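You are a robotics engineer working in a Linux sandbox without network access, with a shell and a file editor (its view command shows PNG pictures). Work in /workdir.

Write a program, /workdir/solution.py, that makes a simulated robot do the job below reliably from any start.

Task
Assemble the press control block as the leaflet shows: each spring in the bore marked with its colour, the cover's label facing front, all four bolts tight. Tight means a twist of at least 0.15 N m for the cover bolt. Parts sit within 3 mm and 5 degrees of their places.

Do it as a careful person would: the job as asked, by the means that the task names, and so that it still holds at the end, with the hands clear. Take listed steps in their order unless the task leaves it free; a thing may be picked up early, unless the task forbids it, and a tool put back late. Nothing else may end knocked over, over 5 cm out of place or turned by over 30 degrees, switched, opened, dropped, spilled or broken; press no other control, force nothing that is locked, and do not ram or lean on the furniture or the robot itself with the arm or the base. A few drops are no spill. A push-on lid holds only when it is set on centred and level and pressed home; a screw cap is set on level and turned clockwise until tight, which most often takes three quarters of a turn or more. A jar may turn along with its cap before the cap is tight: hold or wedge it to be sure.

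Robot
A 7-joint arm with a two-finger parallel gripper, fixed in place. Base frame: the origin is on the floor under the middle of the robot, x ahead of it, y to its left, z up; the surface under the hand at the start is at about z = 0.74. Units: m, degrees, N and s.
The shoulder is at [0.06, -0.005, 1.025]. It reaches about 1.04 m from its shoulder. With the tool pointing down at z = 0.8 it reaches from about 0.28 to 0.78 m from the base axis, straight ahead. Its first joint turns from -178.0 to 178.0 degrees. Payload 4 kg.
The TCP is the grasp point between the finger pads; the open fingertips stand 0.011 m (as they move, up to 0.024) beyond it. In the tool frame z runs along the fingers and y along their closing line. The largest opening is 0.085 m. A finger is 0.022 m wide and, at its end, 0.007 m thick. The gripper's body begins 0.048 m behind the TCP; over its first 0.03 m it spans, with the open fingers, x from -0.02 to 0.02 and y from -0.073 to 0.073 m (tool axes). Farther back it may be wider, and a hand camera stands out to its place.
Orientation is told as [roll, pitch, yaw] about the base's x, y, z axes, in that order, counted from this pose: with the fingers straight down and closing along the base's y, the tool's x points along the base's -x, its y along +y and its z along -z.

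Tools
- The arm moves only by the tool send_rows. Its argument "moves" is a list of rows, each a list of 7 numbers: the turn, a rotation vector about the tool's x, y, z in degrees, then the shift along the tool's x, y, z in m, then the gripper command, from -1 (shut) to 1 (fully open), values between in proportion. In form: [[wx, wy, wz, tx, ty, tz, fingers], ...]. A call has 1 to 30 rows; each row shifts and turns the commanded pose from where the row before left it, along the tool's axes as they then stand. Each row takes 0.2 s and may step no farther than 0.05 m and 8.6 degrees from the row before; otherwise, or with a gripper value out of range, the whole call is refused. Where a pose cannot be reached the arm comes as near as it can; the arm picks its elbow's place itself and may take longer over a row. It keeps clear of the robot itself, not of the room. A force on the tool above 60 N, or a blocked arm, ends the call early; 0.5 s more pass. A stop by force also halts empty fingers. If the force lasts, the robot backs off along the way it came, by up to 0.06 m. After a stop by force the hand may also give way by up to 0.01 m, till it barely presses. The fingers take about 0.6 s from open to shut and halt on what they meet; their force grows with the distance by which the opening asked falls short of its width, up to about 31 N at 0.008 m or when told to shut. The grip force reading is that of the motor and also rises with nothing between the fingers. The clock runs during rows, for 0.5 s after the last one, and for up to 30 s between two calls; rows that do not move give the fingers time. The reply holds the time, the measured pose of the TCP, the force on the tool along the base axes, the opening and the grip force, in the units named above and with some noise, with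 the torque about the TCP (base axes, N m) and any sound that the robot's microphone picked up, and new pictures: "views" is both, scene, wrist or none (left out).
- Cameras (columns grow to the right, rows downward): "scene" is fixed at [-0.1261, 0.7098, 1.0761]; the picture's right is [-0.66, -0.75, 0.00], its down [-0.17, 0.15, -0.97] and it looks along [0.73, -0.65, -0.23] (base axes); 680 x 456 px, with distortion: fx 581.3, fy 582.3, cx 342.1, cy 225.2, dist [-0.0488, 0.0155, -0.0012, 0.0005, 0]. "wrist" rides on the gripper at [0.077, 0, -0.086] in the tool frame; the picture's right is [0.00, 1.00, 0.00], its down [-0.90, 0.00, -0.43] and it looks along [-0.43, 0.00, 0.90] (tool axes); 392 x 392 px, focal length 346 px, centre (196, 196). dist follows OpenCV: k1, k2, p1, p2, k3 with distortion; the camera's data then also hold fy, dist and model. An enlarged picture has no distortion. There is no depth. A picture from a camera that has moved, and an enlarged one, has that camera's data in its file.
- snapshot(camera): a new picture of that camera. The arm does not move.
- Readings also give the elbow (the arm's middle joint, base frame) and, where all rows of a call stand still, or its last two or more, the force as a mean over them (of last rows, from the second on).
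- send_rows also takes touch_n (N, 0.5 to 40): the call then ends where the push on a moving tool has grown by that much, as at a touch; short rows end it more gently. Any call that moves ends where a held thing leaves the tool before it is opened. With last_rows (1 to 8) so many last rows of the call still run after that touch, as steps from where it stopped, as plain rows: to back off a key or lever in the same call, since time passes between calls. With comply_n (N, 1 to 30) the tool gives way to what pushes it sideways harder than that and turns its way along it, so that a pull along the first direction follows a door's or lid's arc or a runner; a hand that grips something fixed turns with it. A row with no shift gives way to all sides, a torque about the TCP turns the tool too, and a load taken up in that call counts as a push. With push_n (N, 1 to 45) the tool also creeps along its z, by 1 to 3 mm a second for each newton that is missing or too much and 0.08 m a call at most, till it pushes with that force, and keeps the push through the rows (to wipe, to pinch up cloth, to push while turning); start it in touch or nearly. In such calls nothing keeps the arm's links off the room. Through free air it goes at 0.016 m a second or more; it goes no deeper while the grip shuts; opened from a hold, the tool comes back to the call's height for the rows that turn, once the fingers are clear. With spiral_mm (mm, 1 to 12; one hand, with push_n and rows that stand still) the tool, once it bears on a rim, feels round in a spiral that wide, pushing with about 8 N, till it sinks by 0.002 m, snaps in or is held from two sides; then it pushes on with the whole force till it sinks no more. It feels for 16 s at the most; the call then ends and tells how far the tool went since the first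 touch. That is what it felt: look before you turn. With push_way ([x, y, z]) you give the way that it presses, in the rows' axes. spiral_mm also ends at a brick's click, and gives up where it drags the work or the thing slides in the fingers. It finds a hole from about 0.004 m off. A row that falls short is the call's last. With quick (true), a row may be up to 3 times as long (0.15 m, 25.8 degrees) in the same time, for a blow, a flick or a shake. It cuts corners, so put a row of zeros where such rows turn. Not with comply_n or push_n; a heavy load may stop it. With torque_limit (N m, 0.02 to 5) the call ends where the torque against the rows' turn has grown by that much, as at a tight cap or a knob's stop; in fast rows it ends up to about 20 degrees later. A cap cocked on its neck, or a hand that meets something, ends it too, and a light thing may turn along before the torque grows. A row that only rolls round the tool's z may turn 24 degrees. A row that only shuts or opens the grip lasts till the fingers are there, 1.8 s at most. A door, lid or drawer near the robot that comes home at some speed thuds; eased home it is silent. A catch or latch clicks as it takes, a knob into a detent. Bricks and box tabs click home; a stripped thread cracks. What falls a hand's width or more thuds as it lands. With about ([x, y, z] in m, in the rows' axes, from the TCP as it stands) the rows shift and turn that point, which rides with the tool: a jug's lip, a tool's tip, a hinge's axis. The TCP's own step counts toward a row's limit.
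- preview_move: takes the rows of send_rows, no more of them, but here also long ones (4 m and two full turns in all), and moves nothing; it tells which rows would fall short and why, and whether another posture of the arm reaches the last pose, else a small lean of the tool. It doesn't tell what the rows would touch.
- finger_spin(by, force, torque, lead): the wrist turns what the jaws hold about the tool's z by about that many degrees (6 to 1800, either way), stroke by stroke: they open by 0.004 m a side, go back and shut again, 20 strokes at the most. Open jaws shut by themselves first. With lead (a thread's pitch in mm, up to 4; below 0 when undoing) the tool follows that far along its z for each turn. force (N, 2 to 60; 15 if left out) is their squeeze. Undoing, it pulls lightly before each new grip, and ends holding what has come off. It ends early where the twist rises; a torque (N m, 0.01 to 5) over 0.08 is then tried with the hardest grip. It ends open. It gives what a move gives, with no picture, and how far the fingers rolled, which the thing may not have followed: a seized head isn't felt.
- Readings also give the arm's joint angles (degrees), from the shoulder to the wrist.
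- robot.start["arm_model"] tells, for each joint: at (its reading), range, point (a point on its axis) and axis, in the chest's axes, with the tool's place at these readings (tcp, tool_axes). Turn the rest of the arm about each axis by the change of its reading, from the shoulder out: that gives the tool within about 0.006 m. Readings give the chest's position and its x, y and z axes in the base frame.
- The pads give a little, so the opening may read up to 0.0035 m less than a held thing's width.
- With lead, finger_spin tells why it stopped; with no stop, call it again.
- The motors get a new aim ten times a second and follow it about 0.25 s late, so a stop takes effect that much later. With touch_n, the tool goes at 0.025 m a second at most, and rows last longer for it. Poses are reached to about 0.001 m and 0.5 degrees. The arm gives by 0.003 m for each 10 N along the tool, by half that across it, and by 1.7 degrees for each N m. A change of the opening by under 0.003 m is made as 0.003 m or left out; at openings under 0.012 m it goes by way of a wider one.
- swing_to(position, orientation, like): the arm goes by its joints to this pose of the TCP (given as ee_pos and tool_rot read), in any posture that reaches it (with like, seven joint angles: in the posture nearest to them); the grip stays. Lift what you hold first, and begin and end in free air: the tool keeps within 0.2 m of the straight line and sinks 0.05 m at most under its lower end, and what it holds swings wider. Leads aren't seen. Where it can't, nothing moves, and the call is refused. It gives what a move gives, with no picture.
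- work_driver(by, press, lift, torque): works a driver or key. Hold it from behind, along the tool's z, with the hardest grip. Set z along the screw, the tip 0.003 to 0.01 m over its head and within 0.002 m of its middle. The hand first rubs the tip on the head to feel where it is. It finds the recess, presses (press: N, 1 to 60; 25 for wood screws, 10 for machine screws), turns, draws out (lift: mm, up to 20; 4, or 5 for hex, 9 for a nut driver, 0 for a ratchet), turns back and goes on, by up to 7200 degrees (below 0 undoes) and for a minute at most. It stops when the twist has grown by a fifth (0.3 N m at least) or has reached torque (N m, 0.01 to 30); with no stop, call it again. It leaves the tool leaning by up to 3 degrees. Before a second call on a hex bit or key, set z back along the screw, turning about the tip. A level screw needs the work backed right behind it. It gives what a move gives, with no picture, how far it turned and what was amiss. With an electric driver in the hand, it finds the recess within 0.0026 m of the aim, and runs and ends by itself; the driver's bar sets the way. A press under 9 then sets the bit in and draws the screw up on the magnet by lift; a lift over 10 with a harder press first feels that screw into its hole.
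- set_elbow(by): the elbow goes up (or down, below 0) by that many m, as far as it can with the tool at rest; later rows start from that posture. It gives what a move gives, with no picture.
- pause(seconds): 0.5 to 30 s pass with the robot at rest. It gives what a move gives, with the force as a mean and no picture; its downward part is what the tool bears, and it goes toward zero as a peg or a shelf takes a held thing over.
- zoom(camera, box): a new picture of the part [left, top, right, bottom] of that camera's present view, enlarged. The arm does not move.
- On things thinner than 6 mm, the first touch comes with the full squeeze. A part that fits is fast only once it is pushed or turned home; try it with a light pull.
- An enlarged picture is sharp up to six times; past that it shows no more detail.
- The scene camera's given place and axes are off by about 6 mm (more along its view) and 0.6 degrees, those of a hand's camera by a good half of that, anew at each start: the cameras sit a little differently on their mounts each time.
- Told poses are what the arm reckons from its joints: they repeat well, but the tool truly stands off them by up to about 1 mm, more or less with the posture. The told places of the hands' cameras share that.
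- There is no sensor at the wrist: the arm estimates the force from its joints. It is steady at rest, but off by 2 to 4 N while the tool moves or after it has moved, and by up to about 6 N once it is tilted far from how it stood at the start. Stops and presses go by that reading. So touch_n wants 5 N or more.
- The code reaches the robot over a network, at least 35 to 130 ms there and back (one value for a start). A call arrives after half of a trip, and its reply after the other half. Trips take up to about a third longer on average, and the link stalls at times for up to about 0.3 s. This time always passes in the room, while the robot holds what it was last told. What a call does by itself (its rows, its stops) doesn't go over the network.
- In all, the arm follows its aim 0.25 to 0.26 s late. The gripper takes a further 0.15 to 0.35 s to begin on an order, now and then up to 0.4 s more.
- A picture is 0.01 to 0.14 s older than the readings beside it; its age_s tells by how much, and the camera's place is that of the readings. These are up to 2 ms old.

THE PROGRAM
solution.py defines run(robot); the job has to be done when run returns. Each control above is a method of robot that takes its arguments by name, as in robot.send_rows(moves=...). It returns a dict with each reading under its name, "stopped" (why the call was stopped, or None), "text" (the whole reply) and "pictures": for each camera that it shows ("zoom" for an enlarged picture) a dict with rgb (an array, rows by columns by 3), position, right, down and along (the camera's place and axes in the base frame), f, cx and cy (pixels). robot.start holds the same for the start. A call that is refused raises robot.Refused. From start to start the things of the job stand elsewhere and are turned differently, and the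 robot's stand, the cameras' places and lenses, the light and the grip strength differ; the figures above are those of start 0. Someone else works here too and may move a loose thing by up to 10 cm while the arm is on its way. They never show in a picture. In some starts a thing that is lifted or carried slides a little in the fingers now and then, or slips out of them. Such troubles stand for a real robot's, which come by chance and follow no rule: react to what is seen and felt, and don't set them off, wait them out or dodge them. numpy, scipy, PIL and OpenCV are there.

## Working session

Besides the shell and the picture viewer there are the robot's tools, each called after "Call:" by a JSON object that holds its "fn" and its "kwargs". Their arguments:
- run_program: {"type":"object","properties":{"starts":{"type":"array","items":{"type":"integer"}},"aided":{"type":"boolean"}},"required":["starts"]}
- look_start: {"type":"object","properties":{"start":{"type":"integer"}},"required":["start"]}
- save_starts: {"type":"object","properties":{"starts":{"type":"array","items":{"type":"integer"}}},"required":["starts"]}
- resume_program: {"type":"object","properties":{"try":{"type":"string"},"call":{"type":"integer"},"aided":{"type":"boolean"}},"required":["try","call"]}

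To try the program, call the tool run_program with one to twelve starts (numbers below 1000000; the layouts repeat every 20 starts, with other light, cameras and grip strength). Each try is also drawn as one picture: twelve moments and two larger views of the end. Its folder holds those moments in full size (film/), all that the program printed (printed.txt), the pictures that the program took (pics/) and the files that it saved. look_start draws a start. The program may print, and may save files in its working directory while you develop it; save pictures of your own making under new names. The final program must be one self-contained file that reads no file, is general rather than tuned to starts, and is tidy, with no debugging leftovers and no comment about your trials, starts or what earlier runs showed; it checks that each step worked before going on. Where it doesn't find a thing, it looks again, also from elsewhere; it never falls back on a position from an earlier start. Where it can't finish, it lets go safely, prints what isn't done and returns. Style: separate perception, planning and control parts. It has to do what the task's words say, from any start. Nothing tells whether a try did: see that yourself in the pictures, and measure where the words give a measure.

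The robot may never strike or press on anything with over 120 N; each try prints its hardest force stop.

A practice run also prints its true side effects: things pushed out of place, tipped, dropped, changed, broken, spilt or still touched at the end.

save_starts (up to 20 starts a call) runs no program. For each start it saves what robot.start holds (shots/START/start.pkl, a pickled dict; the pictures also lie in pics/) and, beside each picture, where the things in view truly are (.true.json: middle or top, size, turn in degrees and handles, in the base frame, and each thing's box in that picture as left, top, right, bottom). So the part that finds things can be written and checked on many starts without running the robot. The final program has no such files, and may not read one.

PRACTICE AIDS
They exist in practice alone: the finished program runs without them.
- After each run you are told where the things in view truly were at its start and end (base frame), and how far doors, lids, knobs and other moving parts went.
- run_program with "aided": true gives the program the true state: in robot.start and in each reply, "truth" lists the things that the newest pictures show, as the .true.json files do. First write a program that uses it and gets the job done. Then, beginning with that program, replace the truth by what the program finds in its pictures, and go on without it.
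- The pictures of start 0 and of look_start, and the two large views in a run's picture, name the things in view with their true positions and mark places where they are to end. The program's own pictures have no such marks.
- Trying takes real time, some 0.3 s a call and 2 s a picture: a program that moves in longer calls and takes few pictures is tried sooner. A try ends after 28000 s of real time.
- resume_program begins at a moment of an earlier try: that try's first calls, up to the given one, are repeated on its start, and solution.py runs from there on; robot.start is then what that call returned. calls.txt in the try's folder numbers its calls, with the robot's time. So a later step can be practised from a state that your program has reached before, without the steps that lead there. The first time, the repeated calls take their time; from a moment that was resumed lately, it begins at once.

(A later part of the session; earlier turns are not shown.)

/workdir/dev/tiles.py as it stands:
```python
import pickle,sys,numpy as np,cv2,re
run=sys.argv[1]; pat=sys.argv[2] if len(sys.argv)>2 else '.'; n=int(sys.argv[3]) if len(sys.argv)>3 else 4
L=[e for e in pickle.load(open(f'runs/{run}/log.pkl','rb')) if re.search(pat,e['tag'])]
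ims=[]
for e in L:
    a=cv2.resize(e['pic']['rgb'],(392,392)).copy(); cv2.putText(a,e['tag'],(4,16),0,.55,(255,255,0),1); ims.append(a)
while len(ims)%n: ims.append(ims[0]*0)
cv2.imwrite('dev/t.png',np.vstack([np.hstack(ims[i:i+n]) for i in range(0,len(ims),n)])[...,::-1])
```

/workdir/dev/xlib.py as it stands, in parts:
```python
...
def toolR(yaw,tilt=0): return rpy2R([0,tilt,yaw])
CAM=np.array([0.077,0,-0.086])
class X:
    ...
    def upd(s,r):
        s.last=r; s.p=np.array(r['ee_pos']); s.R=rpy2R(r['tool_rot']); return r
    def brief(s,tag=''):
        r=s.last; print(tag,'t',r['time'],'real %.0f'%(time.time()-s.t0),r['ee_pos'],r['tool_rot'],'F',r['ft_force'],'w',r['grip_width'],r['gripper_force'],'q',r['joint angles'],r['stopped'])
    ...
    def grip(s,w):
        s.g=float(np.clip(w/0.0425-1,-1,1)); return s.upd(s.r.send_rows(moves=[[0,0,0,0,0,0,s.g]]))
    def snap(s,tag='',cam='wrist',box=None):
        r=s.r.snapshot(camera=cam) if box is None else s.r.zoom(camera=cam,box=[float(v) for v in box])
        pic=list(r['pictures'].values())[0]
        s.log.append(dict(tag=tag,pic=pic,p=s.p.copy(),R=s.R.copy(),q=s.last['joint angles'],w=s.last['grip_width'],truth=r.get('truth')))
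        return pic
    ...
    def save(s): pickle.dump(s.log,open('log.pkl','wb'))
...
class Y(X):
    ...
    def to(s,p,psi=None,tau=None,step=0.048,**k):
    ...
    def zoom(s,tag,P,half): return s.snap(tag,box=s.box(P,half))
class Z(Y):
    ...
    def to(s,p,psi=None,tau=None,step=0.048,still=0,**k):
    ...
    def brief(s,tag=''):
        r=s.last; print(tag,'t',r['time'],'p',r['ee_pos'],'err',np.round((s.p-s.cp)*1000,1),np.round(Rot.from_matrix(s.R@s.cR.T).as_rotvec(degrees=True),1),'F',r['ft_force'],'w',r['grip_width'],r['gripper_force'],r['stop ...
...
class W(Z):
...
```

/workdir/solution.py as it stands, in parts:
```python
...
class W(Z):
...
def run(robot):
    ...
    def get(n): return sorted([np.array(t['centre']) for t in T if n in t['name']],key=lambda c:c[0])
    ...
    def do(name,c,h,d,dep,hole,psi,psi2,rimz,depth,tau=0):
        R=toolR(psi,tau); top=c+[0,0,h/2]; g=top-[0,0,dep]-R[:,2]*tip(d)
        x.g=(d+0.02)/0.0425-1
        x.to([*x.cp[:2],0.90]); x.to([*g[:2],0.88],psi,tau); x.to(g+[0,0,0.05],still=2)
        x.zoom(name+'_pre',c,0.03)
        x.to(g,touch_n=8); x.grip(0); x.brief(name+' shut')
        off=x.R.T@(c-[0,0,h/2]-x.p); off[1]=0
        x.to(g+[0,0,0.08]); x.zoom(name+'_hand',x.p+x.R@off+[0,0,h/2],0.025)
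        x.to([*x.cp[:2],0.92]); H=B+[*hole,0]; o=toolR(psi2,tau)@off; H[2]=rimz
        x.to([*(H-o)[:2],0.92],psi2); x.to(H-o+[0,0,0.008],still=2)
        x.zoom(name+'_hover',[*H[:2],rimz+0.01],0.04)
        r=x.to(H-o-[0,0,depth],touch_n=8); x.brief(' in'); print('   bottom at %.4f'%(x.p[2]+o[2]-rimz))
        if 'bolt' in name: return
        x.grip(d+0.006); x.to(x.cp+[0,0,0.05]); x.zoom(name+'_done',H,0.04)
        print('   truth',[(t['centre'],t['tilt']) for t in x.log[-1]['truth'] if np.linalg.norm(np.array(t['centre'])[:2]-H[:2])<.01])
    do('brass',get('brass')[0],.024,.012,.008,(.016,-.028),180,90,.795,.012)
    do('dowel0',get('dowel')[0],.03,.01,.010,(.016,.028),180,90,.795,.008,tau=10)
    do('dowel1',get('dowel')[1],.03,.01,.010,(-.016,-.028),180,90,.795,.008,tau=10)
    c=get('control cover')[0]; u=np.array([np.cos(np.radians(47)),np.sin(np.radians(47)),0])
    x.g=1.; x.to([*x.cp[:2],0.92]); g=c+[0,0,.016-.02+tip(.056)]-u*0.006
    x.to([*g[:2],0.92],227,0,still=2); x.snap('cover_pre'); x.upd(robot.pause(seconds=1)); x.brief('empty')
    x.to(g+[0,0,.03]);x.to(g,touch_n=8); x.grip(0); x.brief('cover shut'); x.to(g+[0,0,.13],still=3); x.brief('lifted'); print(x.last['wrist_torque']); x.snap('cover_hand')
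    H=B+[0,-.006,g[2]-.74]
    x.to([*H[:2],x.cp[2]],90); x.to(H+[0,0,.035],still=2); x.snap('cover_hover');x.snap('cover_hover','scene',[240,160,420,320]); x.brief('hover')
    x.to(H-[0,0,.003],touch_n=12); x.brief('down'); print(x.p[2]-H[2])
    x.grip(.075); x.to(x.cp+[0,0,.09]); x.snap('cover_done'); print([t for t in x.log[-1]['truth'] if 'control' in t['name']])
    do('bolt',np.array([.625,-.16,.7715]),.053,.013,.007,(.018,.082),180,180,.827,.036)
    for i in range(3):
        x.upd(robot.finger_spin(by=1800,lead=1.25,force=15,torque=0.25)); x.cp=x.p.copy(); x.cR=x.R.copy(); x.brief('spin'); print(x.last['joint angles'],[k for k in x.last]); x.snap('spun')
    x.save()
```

Call:
{"fn": "resume_program", "kwargs": {"try": "008_start0", "call": 152, "aided": true}}

```text
start 0: the program ran to its end; ended at 337 s after 85 calls; force stops 0; side effects: none; picture: runs/010_start0/film.png
truly, at the start (base frame, m): valve cage middle [0.666, 0.271, 0.767], turned -66.0 degrees; hollow poppet middle [0.434, 0.325, 0.767], turned -10.0 degrees; green poppet spring middle [0.605, 0.335, 0.766], turned -90.0 degrees; valve cage middle [0.682, 0.334, 0.767], turned 115.0 degrees; hollow poppet middle [0.68, 0.412, 0.767], turned -100.0 degrees; red poppet spring middle [0.605, 0.427, 0.766], turned -90.0 degrees; valve cage middle [0.359, 0.377, 0.767], turned 57.0 degrees; hollow poppet middle [0.453, 0.199, 0.767], turned -92.0 degrees; blue poppet spring middle [0.605, 0.381, 0.766], turned -90.0 degrees; dowel pin middle [0.717, 0.024, 0.755], turned -172.0 degrees; dowel pin middle [0.711, -0.098, 0.755], turned -154.0 degrees; brass orifice middle [0.513, 0.109, 0.752], turned 154.0 degrees; blue control cover middle [0.492, -0.079,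 0.756], turned 47.0 degrees; cover bolt middle [0.625, -0.16, 0.771], turned -90.0 degrees; cover bolt middle [0.625, -0.202, 0.771], turned -90.0 degrees; cover bolt middle [0.625, -0.244, 0.771], turned -90.0 degrees
truly, at the end (base frame, m): valve cage middle [0.58, 0.15, 0.779], turned 110.0 degrees; valve cage middle [0.58, 0.094, 0.779], turned -67.0 degrees; valve cage middle [0.58, 0.206, 0.779], turned -35.0 degrees; dowel pin middle [0.564, 0.122, 0.795], turned 107.0 degrees; blue control cover middle [0.586, 0.146, 0.825], turned -91.0 degrees; cover bolt middle [0.586, 0.272, 0.745], turned 59.0 degrees; cover bolt middle [0.625, -0.202, 0.771], turned -90.0 degrees; cover bolt middle [0.625, -0.244, 0.771], turned -90.0 degrees; cover bolt middle [0.625, -0.286, 0.771], turned -90.0 degrees; steel press block middle [0.58, 0.15, 0.768], turned -90.0 degrees; press control leaflet middle [0.862, 0.281, 0.873], turned -89.0 degrees
3] err [0. 0. 0.] [0. 0. 0.] F [-1.2, 1.5, -4.7] w 0.0561 30.0 stopped in row 1: the force on the tool changed by as much as was asked; the commanded pose now lies on the row's line, as far along as the tool got stopped in row 1: the force on the tool changed by as much as was asked; the commanded pose now lies on the row's line, as far along as the tool got
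0.01859999999999995
[{'name': 'blue control cover', 'centre': [0.581, 0.14, 0.83], 'size': [0.184, 0.056, 0.032], 'yaw': -90.0, 'tilt': 0, 'foot_top_z': [0.814, 0.846]}]
bolt shut t 297.3 p [0.6265, -0.1602, 0.8126] err [ 1.5 -0.2 -2.1] [ 0.1 -0.1  0.2] F [-0.8, 0.7, 1.1] w 0.0132 30.8  
 in t 305.0 p [0.599, 0.2346, 0.8697] err [0. 0. 0.] [0. 0. 0.] F [-0.5, 5.4, 3.0] w 0.0132 31.1 stopped in row 1: the force on the tool changed by as much as was asked; the commanded pose now lies on the row's line, as far along as the tool got stopped in row 1: the force on the tool changed by as much as was asked; the commanded pose now lies on the row's line, as far along as the tool got
   bottom at -0.0249
spin t 332.2 p [0.6001, 0.2341, 0.8684] err [0. 0. 0.] [0. 0. 0.] F [-0.9, 1.4, 0.4] w 0.0 24.7 the grip shut on nothing fingers rolled: 160.0 | strokes: 2 | stopped: the grip shut on nothing
[17.0, 47.4, -12.5, 68.8, 9.9, 64.8, -9.3] ['stopped', 'text', 'time', 'ee_pos', 'tool_rot', 'ft_force', 'mean force', 'wrist_torque', 'grip_width', 'gripper_force', 'joint angles', 'elbow', 'chest position', 'chest axes', 'fingers rolled', 'strokes', 'truth', 'pictures']
spin t 334.3 p [0.6001, 0.234, 0.8684] err [0. 0. 0.] [0. 0. 0.] F [-0.8, 1.3, 0.4] w 0.0 24.6 the jaws are shut, and hold nothing fingers rolled: 0.0 | strokes: 0 | stopped: the jaws are shut, and hold nothing
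[17.0, 47.4, -12.5, 68.8, 9.9, 64.8, -9.3] ['stopped', 'text', 'time', 'ee_pos', 'tool_rot', 'ft_force', 'mean force', 'wrist_torque', 'grip_width', 'gripper_force', 'joint angles', 'elbow', 'chest position', 'chest axes', 'fingers rolled', 'strokes', 'truth', 'pictures']
spin t 336.4 p [0.6001, 0.2341, 0.8684] err [0. 0. 0.] [0. 0. 0.] F [-0.9, 1.4, 0.4] w 0.0 24.8 the jaws are shut, and hold nothing fingers rolled: 0.0 | strokes: 0 | stopped: the jaws are shut, and hold nothing
[17.0, 47.4, -12.5, 68.8, 9.9, 64.8, -9.3] ['stopped', 'text', 'time', 'ee_pos', 'tool_rot', 'ft_force', 'mean force', 'wrist_torque', 'grip_width', 'gripper_force', 'joint angles', 'elbow', 'chest position', 'chest axes', 'fingers rolled', 'strokes', 'truth', 'pictures']
```

```bash
cd /workdir; sed 's/stopped in row 1: the force on the tool changed by as much as was asked; the commanded pose now lies on the row.s line, as far along as the tool got/TOUCH/g' runs/010_start0/printed.txt | head -21 | cut -c1-200; python3 dev/tiles.py 010_start0 'cover|bolt|brass_done'; python3 -c "
import pickle
L=pickle.load(open('runs/010_start0/log.pkl','rb'))
print([t for t in L[-1]['truth'] if 'leaf' in t['name'] or 'block' in t['name'] or 'key' in t['name']])"
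```

```text
brass shut t 215.4 p [0.5132, 0.1087, 0.7791] err [ 0.2 -0.3 -0.6] [-0.1  0.1 -0.1] F [-1.3, 1.4, 1.2] w 0.012 30.5  
 in t 223.3 p [0.5962, 0.1218, 0.8228] err [ 0.2 -0.1  0.7] [ 0.1 -0.1  0.1] F [-1.9, 1.8, 2.8] w 0.012 31.5  
   bottom at -0.0113
   truth [([0.596, 0.122, 0.796], 0)]
dowel0 shut t 234.9 p [0.7072, -0.0979, 0.783] err [ 0.3  0.1 -0.4] [ 0.1 -0.2  0. ] F [-0.5, 2.5, 1.0] w 0.0099 30.8  
 in t 242.7 p [0.5962, 0.1816, 0.8293] err [ 0.2 -0.  -0.7] [-0.   0.1  0.1] F [-2.7, 1.4, 1.0] w 0.0099 31.1  
   bottom at -0.0087
   truth [([0.596, 0.178, 0.795], 0)]
dowel1 shut t 254.5 p [0.7132, 0.0238, 0.7831] err [ 0.3 -0.2 -0.3] [ 0.2 -0.2 -0.3] F [-0.7, 2.8, 1.7] w 0.0099 30.9  
 in t 262.2 p [0.5642, 0.1258, 0.8301] err [ 0.2  0.2 -0. ] [-0.1  0.2  0.1] F [-0.4, 1.8, 0.9] w 0.0099 30.5  
   bottom at -0.0080
   truth [([0.564, 0.122, 0.795], 0)]
empty t 271.9 p [0.4877, -0.0829, 0.9191] err [-0.2  0.5 -0.9] [ 0.1 -0.4 -0.2] F [-0.8, 0.0, 0.6] w 0.0852 0.0  
cover shut t 276.7 p [0.4876, -0.0829, 0.7704] err [-0.3  0.5 -0.3] [ 0.1 -0.4 -0.2] F [-1.3, 2.1, 0.5] w 0.0561 30.8  
lifted t 278.5 p [0.4881, -0.0831, 0.9001] err [ 0.2  0.3 -0.6] [ 0.  -0.1 -0.2] F [-0.3, 1.5, -6.9] w 0.0561 30.0  
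[-0.31, 0.08, -0.03]
hover t 283.9 p [0.5795, 0.144, 0.8597] err [-0.5  0.  -1. ] [ 0.1 -0.2 -0.2] F [-1.5, 0.3, -7.7] w 0.0561 30.6  
down t 285.8 p [0.58, 0.1453, 0.8443] err [0. 0. 0.] [0. 0. 0.] F [-1.2, 1.5, -4.7] w 0.0561 30.0 TOUCH TOUCH
0.01859999999999995
[{'name': 'blue control cover', 'centre': [0.581, 0.14, 0.83], 'size': [0.184, 0.056, 0.032], 'yaw': -90.0, 'tilt': 0, 'foot_top_z': [0.814, 0.846]}]
bolt shut t 297.3 p [0.6265, -0.1602, 0.8126] err [ 1.5 -0.2 -2.1] [ 0.1 -0.1  0.2] F [-0.8, 0.7, 1.1] w 0.0132 30.8  
[]
```

View /workdir/dev/t.png

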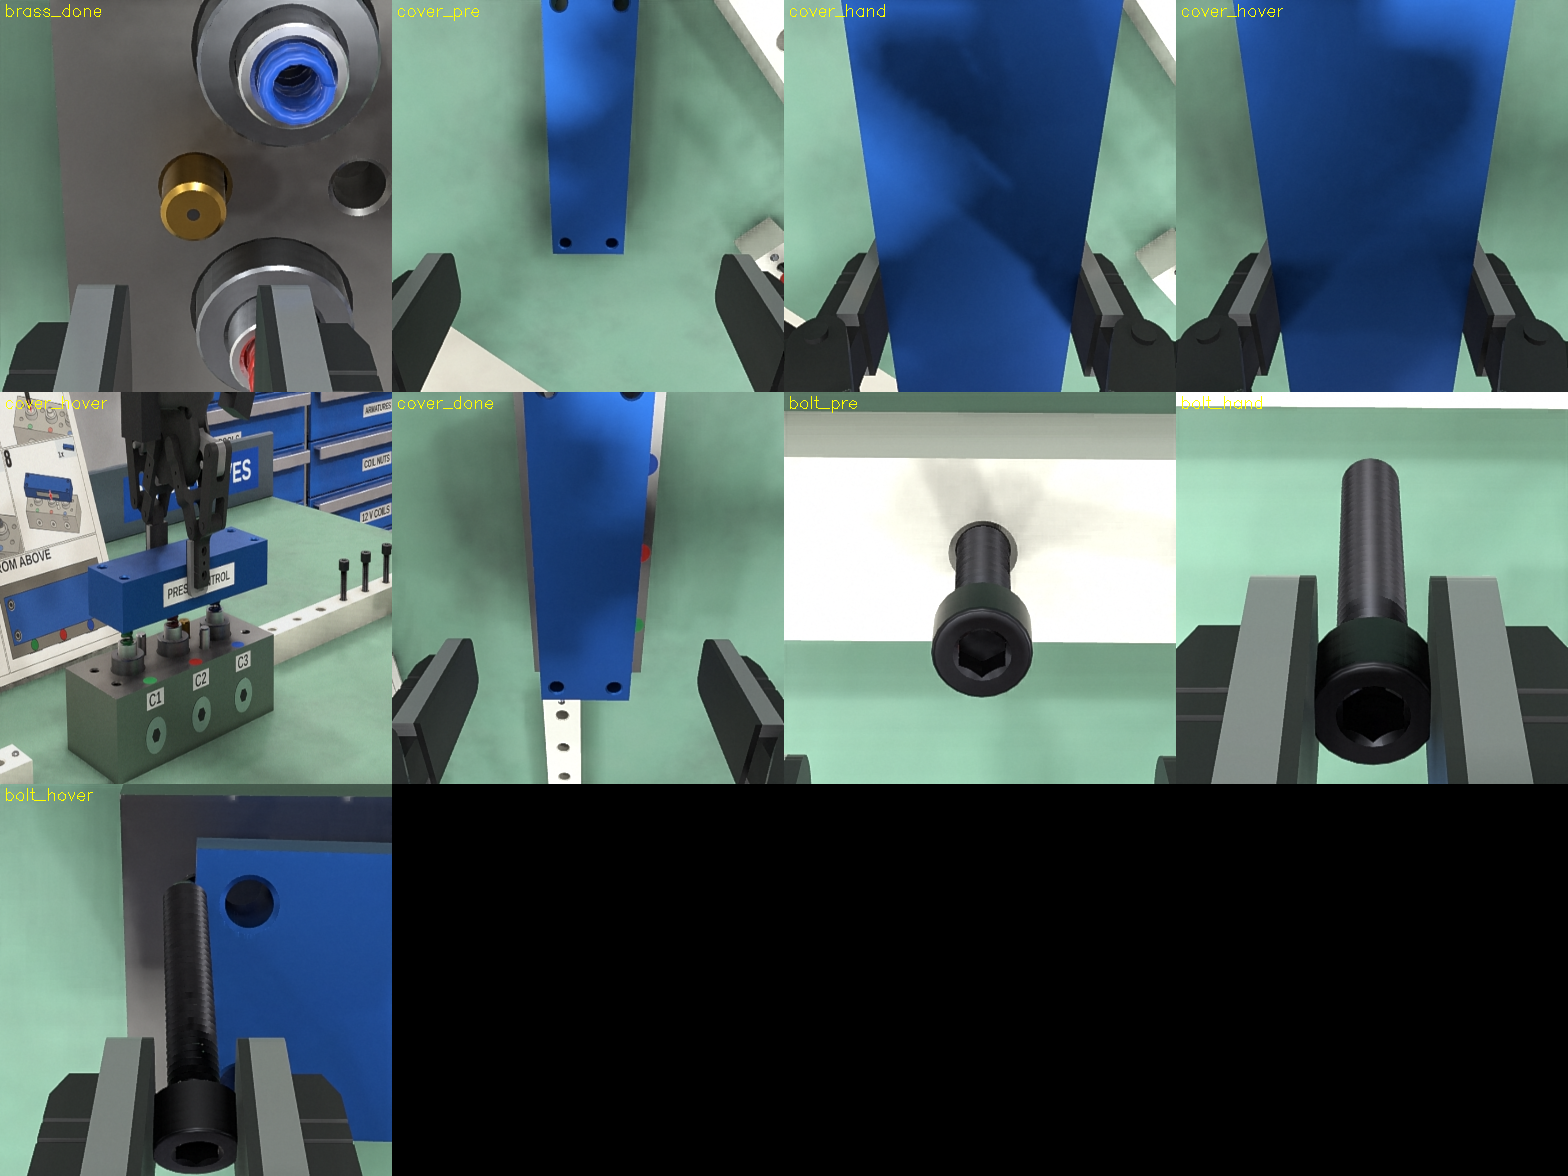

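```bash
cd /workdir
grep "271\.[0-9] s" runs/010_start0/calls.txt
python3 - <<'E'
s=open('solution.py').read()
a=s.index("    do('brass'"); b=s.index("    c=get('control cover')")
s=s[:a]+s[b:]
s=s.replace("-u*0.006","+u*0.008").replace("H=B+[0,-.006,","H=B+[0,-.008,.001+").replace("(.018,.082),180,180,.827","(.018,.082),180,180,.828").replace("c=get('control cover')[0]","c=np.array([.492,-.079,.756])")
s=s.replace("x.to(g+[0,0,.03]);","x.to(g+[0,0,.03],still=2);").replace("x.to(g+[0,0,0.05],still=2)","x.to(g+[0,0,0.03],still=2)")
open('solution.py','w').write(s)
E
sed -i 's/^        return \(. | .\).join(l for l in super().extra().split(. | .) if not l.startswith((.joints allow.,.mean force.)))/        return \1.join(l[:60] for l in super().extra().split(\1) if not l.startswith(("joints allow","mean force","stopped in")))/' solution.py dev/xlib.py
```

```text
205 271.9 s pause
```

Call:
{"fn": "resume_program", "kwargs": {"try": "010_start0", "call": 205, "aided": true}}

```text
start 0: the program ran to its end; ended at 503 s after 37 calls; force stops 0; side effects: none; picture: runs/011_start0/film.png
truly, at the start (base frame, m): valve cage middle [0.666, 0.271, 0.767], turned -66.0 degrees; hollow poppet middle [0.434, 0.325, 0.767], turned -10.0 degrees; green poppet spring middle [0.605, 0.335, 0.766], turned -90.0 degrees; valve cage middle [0.682, 0.334, 0.767], turned 115.0 degrees; hollow poppet middle [0.68, 0.412, 0.767], turned -100.0 degrees; red poppet spring middle [0.605, 0.427, 0.766], turned -90.0 degrees; valve cage middle [0.359, 0.377, 0.767], turned 57.0 degrees; hollow poppet middle [0.453, 0.199, 0.767], turned -92.0 degrees; blue poppet spring middle [0.605, 0.381, 0.766], turned -90.0 degrees; dowel pin middle [0.717, 0.024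, 0.755], turned -172.0 degrees; dowel pin middle [0.711, -0.098, 0.755], turned -154.0 degrees; brass orifice middle [0.513, 0.109, 0.752], turned 154.0 degrees; blue control cover middle [0.492, -0.079, 0.756], turned 47.0 degrees; cover bolt middle [0.625, -0.16, 0.771], turned -90.0 degrees; cover bolt middle [0.625, -0.202, 0.771], turned -90.0 degrees; cover bolt middle [0.625, -0.244, 0.771], turned -90.0 degrees
truly, at the end (base frame, m): blue control cover middle [0.58, 0.151, 0.812], turned -90.0 degrees; cover bolt middle [0.598, 0.232, 0.809], turned 76.0 degrees; cover bolt middle [0.625, -0.202, 0.771], turned -90.0 degrees; cover bolt middle [0.625, -0.244, 0.771], turned -90.0 degrees; cover bolt middle [0.625, -0.286, 0.771], turned -90.0 degrees; steel press block middle [0.58, 0.15, 0.768], turned -90.0 degrees; press control leaflet middle [0.862, 0.281, 0.873], turned -89.0 degrees
empty t 275.5 p [0.4977, -0.073, 0.9207] err [0.2 0.1 0.7] [0.1 0.2 0.3] F [-0.7, 1.2, 0.7] w 0.0852 0.2  
cover shut t 280.7 p [0.4967, -0.073, 0.7708] err [-0.8  0.1  0.1] [0.1 0.2 0.3] F [-1.5, 1.6, -1.1] w 0.0561 30.8  
lifted t 282.5 p [0.4968, -0.0731, 0.9009] err [-0.7  0.   0.2] [0.1 0.1 0.3] F [-1.2, 1.3, -6.8] w 0.0561 31.0  
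[-0.22, -0.14, 0.03]
hover t 288.1 p [0.5798, 0.1418, 0.8611] err [-0.2 -0.2 -0.6] [0.1 0.3 0.4] F [-0.4, 3.0, -5.9] w 0.0561 30.6  
down t 290.3 p [0.58, 0.1425, 0.8269] err [0.  0.5 3.2] [0.3 0.  0.4] F [-2.8, 2.4, 3.7] w 0.0561 30.5  
0.00019999999999986695
[{'name': 'blue control cover', 'centre': [0.58, 0.15, 0.812], 'size': [0.184, 0.056, 0.032], 'yaw': -90.0, 'tilt': 0, 'foot_top_z': [0.796, 0.828]}]
bolt shut t 302.0 p [0.6251, -0.1597, 0.8143] err [ 0.1  0.3 -0.4] [-0.1  0.2  0.2] F [-0.5, 2.2, 0.2] w 0.0132 30.1  
 in t 309.7 p [0.597, 0.2328, 0.8602] err [-0.9  0.8 -1.1] [-0.2  0.1  0.2] F [0.3, 1.1, 2.2] w 0.0132 30.8  
   bottom at -0.0371
spin t 371.0 p [0.5982, 0.2318, 0.8589] err [0. 0. 0.] [0. 0. 0.] F [-0.7, 1.5, -0.2] w 0.0195 0.1  fingers rolled: 880.0 | strokes: 6
[40.6, 50.1, 36.1, 71.5, -29.7, 67.7, -163.2] ['stopped', 'text', 'time', 'ee_pos', 'tool_rot', 'ft_force', 'mean force', 'wrist_torque', 'grip_width', 'gripper_force', 'joint angles', 'elbow', 'chest position', 'chest axes', 'fingers rolled', 'strokes', 'truth', 'pictures']
spin t 453.3 p [0.5982, 0.2317, 0.8562] err [0. 0. 0.] [0. 0. 0.] F [0.2, 1.1, 0.2] w 0.0183 0.0 the twist at the wrist rose to the torque asked for fingers rolled: 732.0 | strokes: 8 | stopped: the twist at the wrist rose to the torque asked for
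[25.4, 46.9, 5.4, 71.0, -5.4, 62.3, -45.4] ['stopped', 'text', 'time', 'ee_pos', 'tool_rot', 'ft_force', 'mean force', 'wrist_torque', 'grip_width', 'gripper_force', 'joint angles', 'elbow', 'chest position', 'chest axes', 'fingers rolled', 'strokes', 'truth', 'pictures']
spin t 502.5 p [0.5976, 0.232, 0.8567] err [0. 0. 0.] [0. 0. 0.] F [-1.6, 0.9, -0.5] w 0.0195 0.1 the twist at the wrist rose to the torque asked for fingers rolled: 332.0 | strokes: 6 | stopped: the twist at the wrist rose to the torque asked for
[26.0, 46.8, 6.4, 71.1, -6.1, 62.4, -48.0] ['stopped', 'text', 'time', 'ee_pos', 'tool_rot', 'ft_force', 'mean force', 'wrist_torque', 'grip_width', 'gripper_force', 'joint angles', 'elbow', 'chest position', 'chest axes', 'fingers rolled', 'strokes', 'truth', 'pictures']
```

```bash
cd /workdir; grep "finger_spin" runs/011_start0/calls.txt
cat dev/xlib.py > solution.py; cat >> solution.py <<'E'
def run(robot):
    x=W(robot)
    def st(tag):
        x.snap(box=[150,230,250,330]); b=[t for t in x.log[-1]['truth'] if 'bolt' in t['name'] and t['centre'][1]>0][0]
        print(tag,'yaw',x.last['tool_rot'][2],'tz',x.last['wrist_torque'][2],'F',x.last['ft_force'],'w',x.last['grip_width'],'z',x.p[2],'bolt',b['yaw'],b['centre'][2],(x.last['stopped'] or '')[:50])
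    st('start'); x.grip(0); st('shut')
    for i in range(10):
        x.upd(robot.send_rows(moves=[[0,0,-1. if i<5 else -4,0,0,0,-1]])); st('ccw')
    for i in range(14):
        x.upd(robot.send_rows(moves=[[0,0,5,0,0,0,-1]])); st('cw')
    for i in range(3):
        x.upd(robot.send_rows(moves=[[0,0,5,0,0,0,-1]]*4)); st('cw20')
E
```

```text
237 371.0 s finger_spin
239 453.3 s finger_spin
241 502.5 s finger_spin
```

Call:
{"fn": "resume_program", "kwargs": {"try": "011_start0", "call": 239, "aided": true}}

```text
start 0: the program ran to its end; ended at 478 s after 57 calls; force stops 0; side effects: lg screw0 is still touched; picture: runs/012_start0/film.png
truly, at the start (base frame, m): valve cage middle [0.666, 0.271, 0.767], turned -66.0 degrees; hollow poppet middle [0.434, 0.325, 0.767], turned -10.0 degrees; green poppet spring middle [0.605, 0.335, 0.766], turned -90.0 degrees; valve cage middle [0.682, 0.334, 0.767], turned 115.0 degrees; hollow poppet middle [0.68, 0.412, 0.767], turned -100.0 degrees; red poppet spring middle [0.605, 0.427, 0.766], turned -90.0 degrees; valve cage middle [0.359, 0.377, 0.767], turned 57.0 degrees; hollow poppet middle [0.453, 0.199, 0.767], turned -92.0 degrees; blue poppet spring middle [0.605, 0.381, 0.766], turned -90.0 degrees; dowel pin middle [0.717, 0.024, 0.755], turned -172.0 degrees; dowel pin middle [0.711, -0.098, 0.755], turned -154.0 degrees; brass orifice middle [0.513, 0.109, 0.752], turned 154.0 degrees; blue control cover middle [0.492, -0.079, 0.756], turned 47.0 degrees; cover bolt middle [0.625, -0.16, 0.771], turned -90.0 degrees; cover bolt middle [0.625, -0.202, 0.771], turned -90.0 degrees; cover bolt middle [0.625, -0.244, 0.771], turned -90.0 degrees
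truly, at the end (base frame, m): blue control cover middle [0.58, 0.15, 0.812], turned -90.0 degrees; cover bolt middle [0.598, 0.232, 0.809], turned 78.0 degrees; cover bolt middle [0.625, -0.202, 0.771], turned -90.0 degrees; cover bolt middle [0.625, -0.244, 0.771], turned -90.0 degrees; cover bolt middle [0.625, -0.286, 0.771], turned -90.0 degrees; steel press block middle [0.58, 0.15, 0.768], turned -90.0 degrees; press control leaflet middle [0.862, 0.281, 0.873], turned -89.0 degrees
start yaw 153.8 tz 0.13 F [0.2, 1.1, 0.2] w 0.0183 z 0.8562 bolt 78.0 0.809 the twist at the wrist rose to the torque asked fo
shut yaw 153.9 tz 0.15 F [0.2, 1.1, 0.1] w 0.0129 z 0.8563 bolt 78.0 0.809 
ccw yaw 154.8 tz -0.03 F [-0.1, 1.1, 0.3] w 0.0123 z 0.8563 bolt 78.0 0.809 
ccw yaw 155.8 tz 0.07 F [-0.6, 0.8, 0.1] w 0.0123 z 0.8563 bolt 78.0 0.809 
ccw yaw 156.9 tz 0.09 F [-0.8, 1.7, 0.2] w 0.0123 z 0.8563 bolt 78.0 0.809 
ccw yaw 157.5 tz 0.03 F [-0.5, 1.9, 0.7] w 0.0123 z 0.8563 bolt 78.0 0.809 
ccw yaw 158.6 tz 0.04 F [-0.7, 1.7, 1.3] w 0.0123 z 0.8563 bolt 78.0 0.809 
ccw yaw 162.9 tz 0.15 F [-1.1, 2.7, 0.8] w 0.012 z 0.8563 bolt 78.0 0.809 
ccw yaw 166.6 tz -0.16 F [-0.9, 2.3, 0.2] w 0.0117 z 0.8563 bolt 78.0 0.809 
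ccw yaw 170.2 tz -0.07 F [-1.5, 2.5, -0.4] w 0.0117 z 0.8563 bolt 78.0 0.809 
ccw yaw 174.4 tz -0.19 F [-0.1, 2.0, -0.2] w 0.0117 z 0.8563 bolt 81.0 0.809 
ccw yaw 178.5 tz -0.06 F [0.3, 2.1, -0.2] w 0.0117 z 0.8563 bolt 86.0 0.809 
cw yaw 174.2 tz 0.12 F [0.3, 1.7, -0.3] w 0.0117 z 0.8563 bolt 85.0 0.809 
cw yaw 169.2 tz 0.23 F [0.6, 0.0, -0.5] w 0.0117 z 0.8562 bolt 82.0 0.809 
cw yaw 164.0 tz 0.27 F [0.6, 1.9, 0.0] w 0.012 z 0.8562 bolt 79.0 0.809 
cw yaw 159.2 tz 0.13 F [-0.8, 0.6, 1.0] w 0.0123 z 0.8563 bolt 79.0 0.809 
cw yaw 153.9 tz 0.14 F [-1.3, 1.3, -0.5] w 0.0129 z 0.8563 bolt 79.0 0.809 
cw yaw 149.0 tz 0.2 F [-0.6, 2.7, -0.3] w 0.0129 z 0.8563 bolt 79.0 0.809 
cw yaw 144.0 tz 0.14 F [-0.2, 1.8, 1.0] w 0.0132 z 0.8563 bolt 79.0 0.809 
cw yaw 139.0 tz 0.1 F [0.5, 1.5, 0.0] w 0.0132 z 0.8562 bolt 78.0 0.809 
cw yaw 134.0 tz 0.15 F [0.0, 2.2, -0.3] w 0.0132 z 0.8562 bolt 78.0 0.809 
cw yaw 128.6 tz -0.02 F [0.3, 2.2, -0.5] w 0.0129 z 0.8563 bolt 78.0 0.809 
cw yaw 123.7 tz -0.03 F [-0.9, 1.4, -0.6] w 0.0129 z 0.8563 bolt 78.0 0.809 
cw yaw 118.6 tz -0.18 F [-1.0, 1.6, -2.1] w 0.0123 z 0.8563 bolt 78.0 0.809 
cw yaw 113.6 tz -0.13 F [-1.2, 1.5, -1.0] w 0.012 z 0.8563 bolt 79.0 0.809 
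cw yaw 109.0 tz 0.02 F [-1.5, 1.2, -1.2] w 0.0117 z 0.8563 bolt 79.0 0.809 
cw20 yaw 89.1 tz 0.25 F [-1.5, 0.4, -0.5] w 0.0129 z 0.8563 bolt 78.0 0.809 
cw20 yaw 68.6 tz -0.03 F [-1.2, 0.0, -0.9] w 0.0129 z 0.8564 bolt 78.0 0.809 
cw20 yaw 48.8 tz -0.02 F [-0.7, 0.1, -0.3] w 0.0117 z 0.8564 bolt 78.0 0.809
```

```bash
cd /workdir; head -8 runs/012_start0/printed.txt
```

```text
start yaw 153.8 tz 0.13 F [0.2, 1.1, 0.2] w 0.0183 z 0.8562 bolt 78.0 0.809 the twist at the wrist rose to the torque asked fo
shut yaw 153.9 tz 0.15 F [0.2, 1.1, 0.1] w 0.0129 z 0.8563 bolt 78.0 0.809 
ccw yaw 154.8 tz -0.03 F [-0.1, 1.1, 0.3] w 0.0123 z 0.8563 bolt 78.0 0.809 
ccw yaw 155.8 tz 0.07 F [-0.6, 0.8, 0.1] w 0.0123 z 0.8563 bolt 78.0 0.809 
ccw yaw 156.9 tz 0.09 F [-0.8, 1.7, 0.2] w 0.0123 z 0.8563 bolt 78.0 0.809 
ccw yaw 157.5 tz 0.03 F [-0.5, 1.9, 0.7] w 0.0123 z 0.8563 bolt 78.0 0.809 
ccw yaw 158.6 tz 0.04 F [-0.7, 1.7, 1.3] w 0.0123 z 0.8563 bolt 78.0 0.809 
ccw yaw 162.9 tz 0.15 F [-1.1, 2.7, 0.8] w 0.012 z 0.8563 bolt 78.0 0.809 
```

```bash
cd /workdir; cat dev/xlib.py > solution.py; cat >> solution.py <<'E'
def run(robot):
    x=W(robot)
    def st(tag):
        x.snap(box=[150,230,250,330]); b=[t for t in x.log[-1]['truth'] if 'bolt' in t['name'] and t['centre'][1]>0][0]
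        print(tag,'t',x.last['time'],'yaw',x.last['tool_rot'][2],'tz',x.last['wrist_torque'][2],'w',x.last['grip_width'],'z',x.p[2],'bolt',b['yaw'],b['centre'][2],x.last.get('fingers rolled'),x.last.get('strokes'),(x.last['stopped'] or '')[:90])
    v=[robot.pause(seconds=0.5)['wrist_torque'][2] for i in range(15)]; print(v,np.std(v))
    x.grip(0); x.upd(robot.send_rows(moves=[[0,0,-5,0,0,0,-1]]*12)); st('loose')
    x.grip(.02)
    for t in (0.05,0.1,0.15,0.2,0.3,0.4,0.6,1.0):
        x.upd(robot.finger_spin(by=240,lead=1.25,force=15,torque=t)); st(t)
    for t in (0.15,0.2,0.3,0.4,0.5,0.6):
        x.grip(0); x.upd(robot.send_rows(moves=[[0,0,3,0,0,0,-1]]*25,torque_limit=t)); st('rows %s'%t)
        x.grip(.02); x.upd(robot.send_rows(moves=[[0,0,-20,0,0,0,x.g]]*1))
E
```

```text
(no output)
```

Call:
{"fn": "resume_program", "kwargs": {"try": "011_start0", "call": 239, "aided": true}}

```text
start 0: the program ran to its end; ended at 659 s after 65 calls; force stops 0; side effects: none; picture: runs/013_start0/film.png
truly, at the start (base frame, m): valve cage middle [0.666, 0.271, 0.767], turned -66.0 degrees; hollow poppet middle [0.434, 0.325, 0.767], turned -10.0 degrees; green poppet spring middle [0.605, 0.335, 0.766], turned -90.0 degrees; valve cage middle [0.682, 0.334, 0.767], turned 115.0 degrees; hollow poppet middle [0.68, 0.412, 0.767], turned -100.0 degrees; red poppet spring middle [0.605, 0.427, 0.766], turned -90.0 degrees; valve cage middle [0.359, 0.377, 0.767], turned 57.0 degrees; hollow poppet middle [0.453, 0.199, 0.767], turned -92.0 degrees; blue poppet spring middle [0.605, 0.381, 0.766], turned -90.0 degrees; dowel pin middle [0.717, 0.024, 0.755], turned -172.0 degrees; dowel pin middle [0.711, -0.098, 0.755], turned -154.0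 degrees; brass orifice middle [0.513, 0.109, 0.752], turned 154.0 degrees; blue control cover middle [0.492, -0.079, 0.756], turned 47.0 degrees; cover bolt middle [0.625, -0.16, 0.771], turned -90.0 degrees; cover bolt middle [0.625, -0.202, 0.771], turned -90.0 degrees; cover bolt middle [0.625, -0.244, 0.771], turned -90.0 degrees
truly, at the end (base frame, m): blue control cover middle [0.58, 0.151, 0.812], turned -90.0 degrees; cover bolt middle [0.598, 0.232, 0.809], turned 75.0 degrees; cover bolt middle [0.625, -0.202, 0.771], turned -90.0 degrees; cover bolt middle [0.625, -0.244, 0.771], turned -90.0 degrees; cover bolt middle [0.625, -0.286, 0.771], turned -90.0 degrees; steel press block middle [0.58, 0.15, 0.768], turned -90.0 degrees; press control leaflet middle [0.862, 0.281, 0.873], turned -89.0 degrees
[0.12, 0.12, 0.13, 0.13, 0.12, 0.11, 0.12, 0.13, 0.12, 0.12, 0.12, 0.12, 0.11, 0.12, 0.12] 0.005734883511361754
loose t 473.1 yaw -146.4 tz -0.18 w 0.0117 z 0.8564 bolt 122.0 0.809 None None 
0.05 t 486.2 yaw -169.7 tz 0.0 w 0.0189 z 0.8563 bolt 99.0 0.809 22.0 2 the twist at the wrist rose to the torque asked for
0.1 t 497.7 yaw 179.1 tz -0.02 w 0.0189 z 0.8564 bolt 89.0 0.809 2.0 2 the twist at the wrist rose to the torque asked for
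0.15 t 509.0 yaw 173.1 tz -0.06 w 0.0189 z 0.8563 bolt 83.0 0.809 2.0 2 the twist at the wrist rose to the torque asked for
0.2 t 520.4 yaw 167.4 tz -0.07 w 0.0189 z 0.8563 bolt 79.0 0.809 2.0 2 the twist at the wrist rose to the torque asked for
0.3 t 542.8 yaw 107.5 tz 0.04 w 0.0189 z 0.8567 bolt 78.0 0.809 240.0 3 
0.4 t 566.0 yaw 47.3 tz 0.08 w 0.0189 z 0.8568 bolt 77.0 0.809 240.0 3 
0.6 t 596.2 yaw 167.7 tz -0.14 w 0.0189 z 0.8567 bolt 76.0 0.809 240.0 3 
1.0 t 616.2 yaw 107.8 tz -0.11 w 0.0189 z 0.8566 bolt 75.0 0.809 240.0 3 
rows 0.15 t 618.6 yaw 105.7 tz -0.05 w 0.0117 z 0.8566 bolt 75.0 0.809 None None stopped in row 3: the torque grew by the amount asked; the commanded pose is now the measu
rows 0.2 t 624.6 yaw 106.7 tz -0.15 w 0.0117 z 0.8568 bolt 75.0 0.809 None None stopped in row 8: the torque grew by the amount asked; the commanded pose is now the measu
rows 0.3 t 635.9 yaw 51.8 tz -0.05 w 0.012 z 0.8569 bolt 75.0 0.809 None None 
rows 0.4 t 645.2 yaw -3.0 tz 0.01 w 0.0 z 0.8597 bolt 75.0 0.809 None None 
rows 0.5 t 649.5 yaw 10.3 tz 0.04 w 0.0 z 0.8599 bolt 75.0 0.809 None None stopped in row 3: the held thing left the tool; the commanded pose is now the measured one
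rows 0.6 t 656.7 yaw -15.6 tz -0.04 w 0.0 z 0.8594 bolt 75.0 0.809 None None
```

```bash
cd /workdir; head -3 runs/013_start0/printed.txt
```

```text
[0.12, 0.12, 0.13, 0.13, 0.12, 0.11, 0.12, 0.13, 0.12, 0.12, 0.12, 0.12, 0.11, 0.12, 0.12] 0.005734883511361754
loose t 473.1 yaw -146.4 tz -0.18 w 0.0117 z 0.8564 bolt 122.0 0.809 None None 
0.05 t 486.2 yaw -169.7 tz 0.0 w 0.0189 z 0.8563 bolt 99.0 0.809 22.0 2 the twist at the wrist rose to the torque asked for
```

```bash
cd /workdir
cat dev/xlib.py > solution.py; cat >> solution.py <<'E'
def run(robot):
    x=W(robot); x.g=1.
    x.to(x.cp+[0,0,.08]); x.to([.55,-.27,.95],180,0); x.snap('a'); print(x.log[-1]['truth'])
    K=np.array([.55,-.29,.80])
    for psi,tau in ((180,25),(180,-10),(90,-10),(135,-15)):
        R=toolR(psi,tau); al=R@np.array([-.43,0,.903]); x.to(K-al*.27-R@CAM,psi,tau,still=2); x.brief(); x.zoom('key',K,.07)
    x.to([.55,-.27,.97],180,0)
    x.snap('s','scene',[440,195,520,265])
    x.save()
E
```

```text
(no output)
```

Call:
{"fn": "resume_program", "kwargs": {"try": "011_start0", "call": 239, "aided": true}}

```text
start 0: the program crashed; ended at 469 s after 12 calls; force stops 0; side effects: none; picture: runs/014_start0/film.png
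truly, at the start (base frame, m): valve cage middle [0.666, 0.271, 0.767], turned -66.0 degrees; hollow poppet middle [0.434, 0.325, 0.767], turned -10.0 degrees; green poppet spring middle [0.605, 0.335, 0.766], turned -90.0 degrees; valve cage middle [0.682, 0.334, 0.767], turned 115.0 degrees; hollow poppet middle [0.68, 0.412, 0.767], turned -100.0 degrees; red poppet spring middle [0.605, 0.427, 0.766], turned -90.0 degrees; valve cage middle [0.359, 0.377, 0.767], turned 57.0 degrees; hollow poppet middle [0.453, 0.199, 0.767], turned -92.0 degrees; blue poppet spring middle [0.605, 0.381, 0.766], turned -90.0 degrees; dowel pin middle [0.717, 0.024, 0.755], turned -172.0 degrees; dowel pin middle [0.711, -0.098, 0.755], turned -154.0 degrees; brass orifice middle [0.513, 0.109, 0.752], turned 154.0 degrees; blue control cover middle [0.492, -0.079, 0.756], turned 47.0 degrees; cover bolt middle [0.625, -0.16, 0.771], turned -90.0 degrees; cover bolt middle [0.625, -0.202, 0.771], turned -90.0 degrees; cover bolt middle [0.625, -0.244, 0.771], turned -90.0 degrees
truly, at the end (base frame, m): blue control cover middle [0.58, 0.15, 0.812], turned -90.0 degrees; cover bolt middle [0.598, 0.232, 0.809], turned 78.0 degrees; cover bolt middle [0.625, -0.202, 0.771], turned -90.0 degrees; cover bolt middle [0.625, -0.244, 0.771], turned -90.0 degrees; cover bolt middle [0.625, -0.286, 0.771], turned -90.0 degrees; red hex key middle [0.535, -0.26, 0.785], turned -90.0 degrees
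[{'name': 'blue control cover', 'centre': [0.58, 0.15, 0.812], 'size': [0.184, 0.056, 0.032], 'yaw': -90.0, 'tilt': 0, 'foot_top_z': [0.796, 0.828]}, {'name': 'cover bolt', 'centre': [0.598, 0.232, 0.809], 'size': [0.013, 0.013, 0.053], 'yaw': 78.0, 'tilt': 0, 'foot_top_z': [0.783, 0.836]}, {'name': 'cover bolt', 'centre': [0.625, -0.202, 0.771], 'size': [0.013, 0.013, 0.053], 'yaw': -90.0, 'tilt': 0, 'foot_top_z': [0.745, 0.798]}, {'name': 'cover bolt', 'centre': [0.625, -0.244, 0.771], 'size': [0.013, 0.013, 0.053], 'yaw': -90.0, 'tilt': 0, 'foot_top_z': [0.745, 0.798]}, {'name': 'cover bolt', 'centre': [0.625, -0.286, 0.771], 'size': [0.013, 0.013, 0.053], 'yaw': -90.0, 'tilt': 0, 'foot_top_z': [0.745, 0.798]}, {'name': 'red hex key', 'centre': [0.535, -0.26, 0.785], 'size': [0.064, 0.016, 0.078], 'yaw': -90.0, 'tilt': 0, 'foot_top_z': [0.746, 0.824]}]
 t 461.2 p [0.518, -0.2895, 0.9595] err [-0.7  0.5 -0. ] [ 0.   0.1 -0.1] F [-0.5, 3.1, -0.8] w 0.0852 0.0  
 t 463.5 p [0.6155, -0.2897, 0.9479] err [-0.4  0.3 -0.7] [ 0.2  0.1 -0. ] F [-0.8, 0.6, 0.8] w 0.0852 0.1  
 t 466.9 p [0.5492, -0.3562, 0.9481] err [-0.8 -0.3 -0.5] [-0.1  0.1 -0.1] F [-0.4, 1.7, 0.3] w 0.0852 0.0  
SHORT t 468.6 p [0.5888, -0.3481, 0.9433] err [-16.8  -2.5   1. ] [ -1.2  -0.6 -12.5] F [-0.7, 0.8, 1.0] w 0.0852 0.0  out of reach, approached as far as the arm can: row 5 (row 5
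 t 468.6 p [0.5888, -0.3481, 0.9433] err [0. 0. 0.] [0. 0. 0.] F [-0.7, 0.8, 1.0] w 0.0852 0.0  out of reach, approached as far as the arm can: row 5 (row 5
Traceback (most recent call last):
  File "solution.py", line 109, in run
    x.to([.55,-.27,.97],180,0)
    ~~~~^^^^^^^^^^^^^^^^^^^^^^
  File "solution.py", line 96, in to
    r=super().to(p,psi,tau,**k)
  File "solution.py", line 85, in to
    for i in range(0,len(rows),30): s.upd(s.r.send_rows(moves=rows[i:i+30],**k))
                                          ~~~~~~~~~~~~~^^^^^^^^^^^^^^^^^^^^^^^^
Refused: row 1 steps farther than a row can; nothing moved
```

```bash
cd /workdir; python3 dev/tiles.py 014_start0 . 3
```

```text
Traceback (most recent call last):
  File "/workdir/dev/tiles.py", line 3, in <module>
    L=[e for e in pickle.load(open(f'runs/{run}/log.pkl','rb')) if re.search(pat,e['tag'])]
                              ~~~~^^^^^^^^^^^^^^^^^^^^^^^^^^^^
FileNotFoundError: [Errno 2] No such file or directory: 'runs/014_start0/log.pkl'
```

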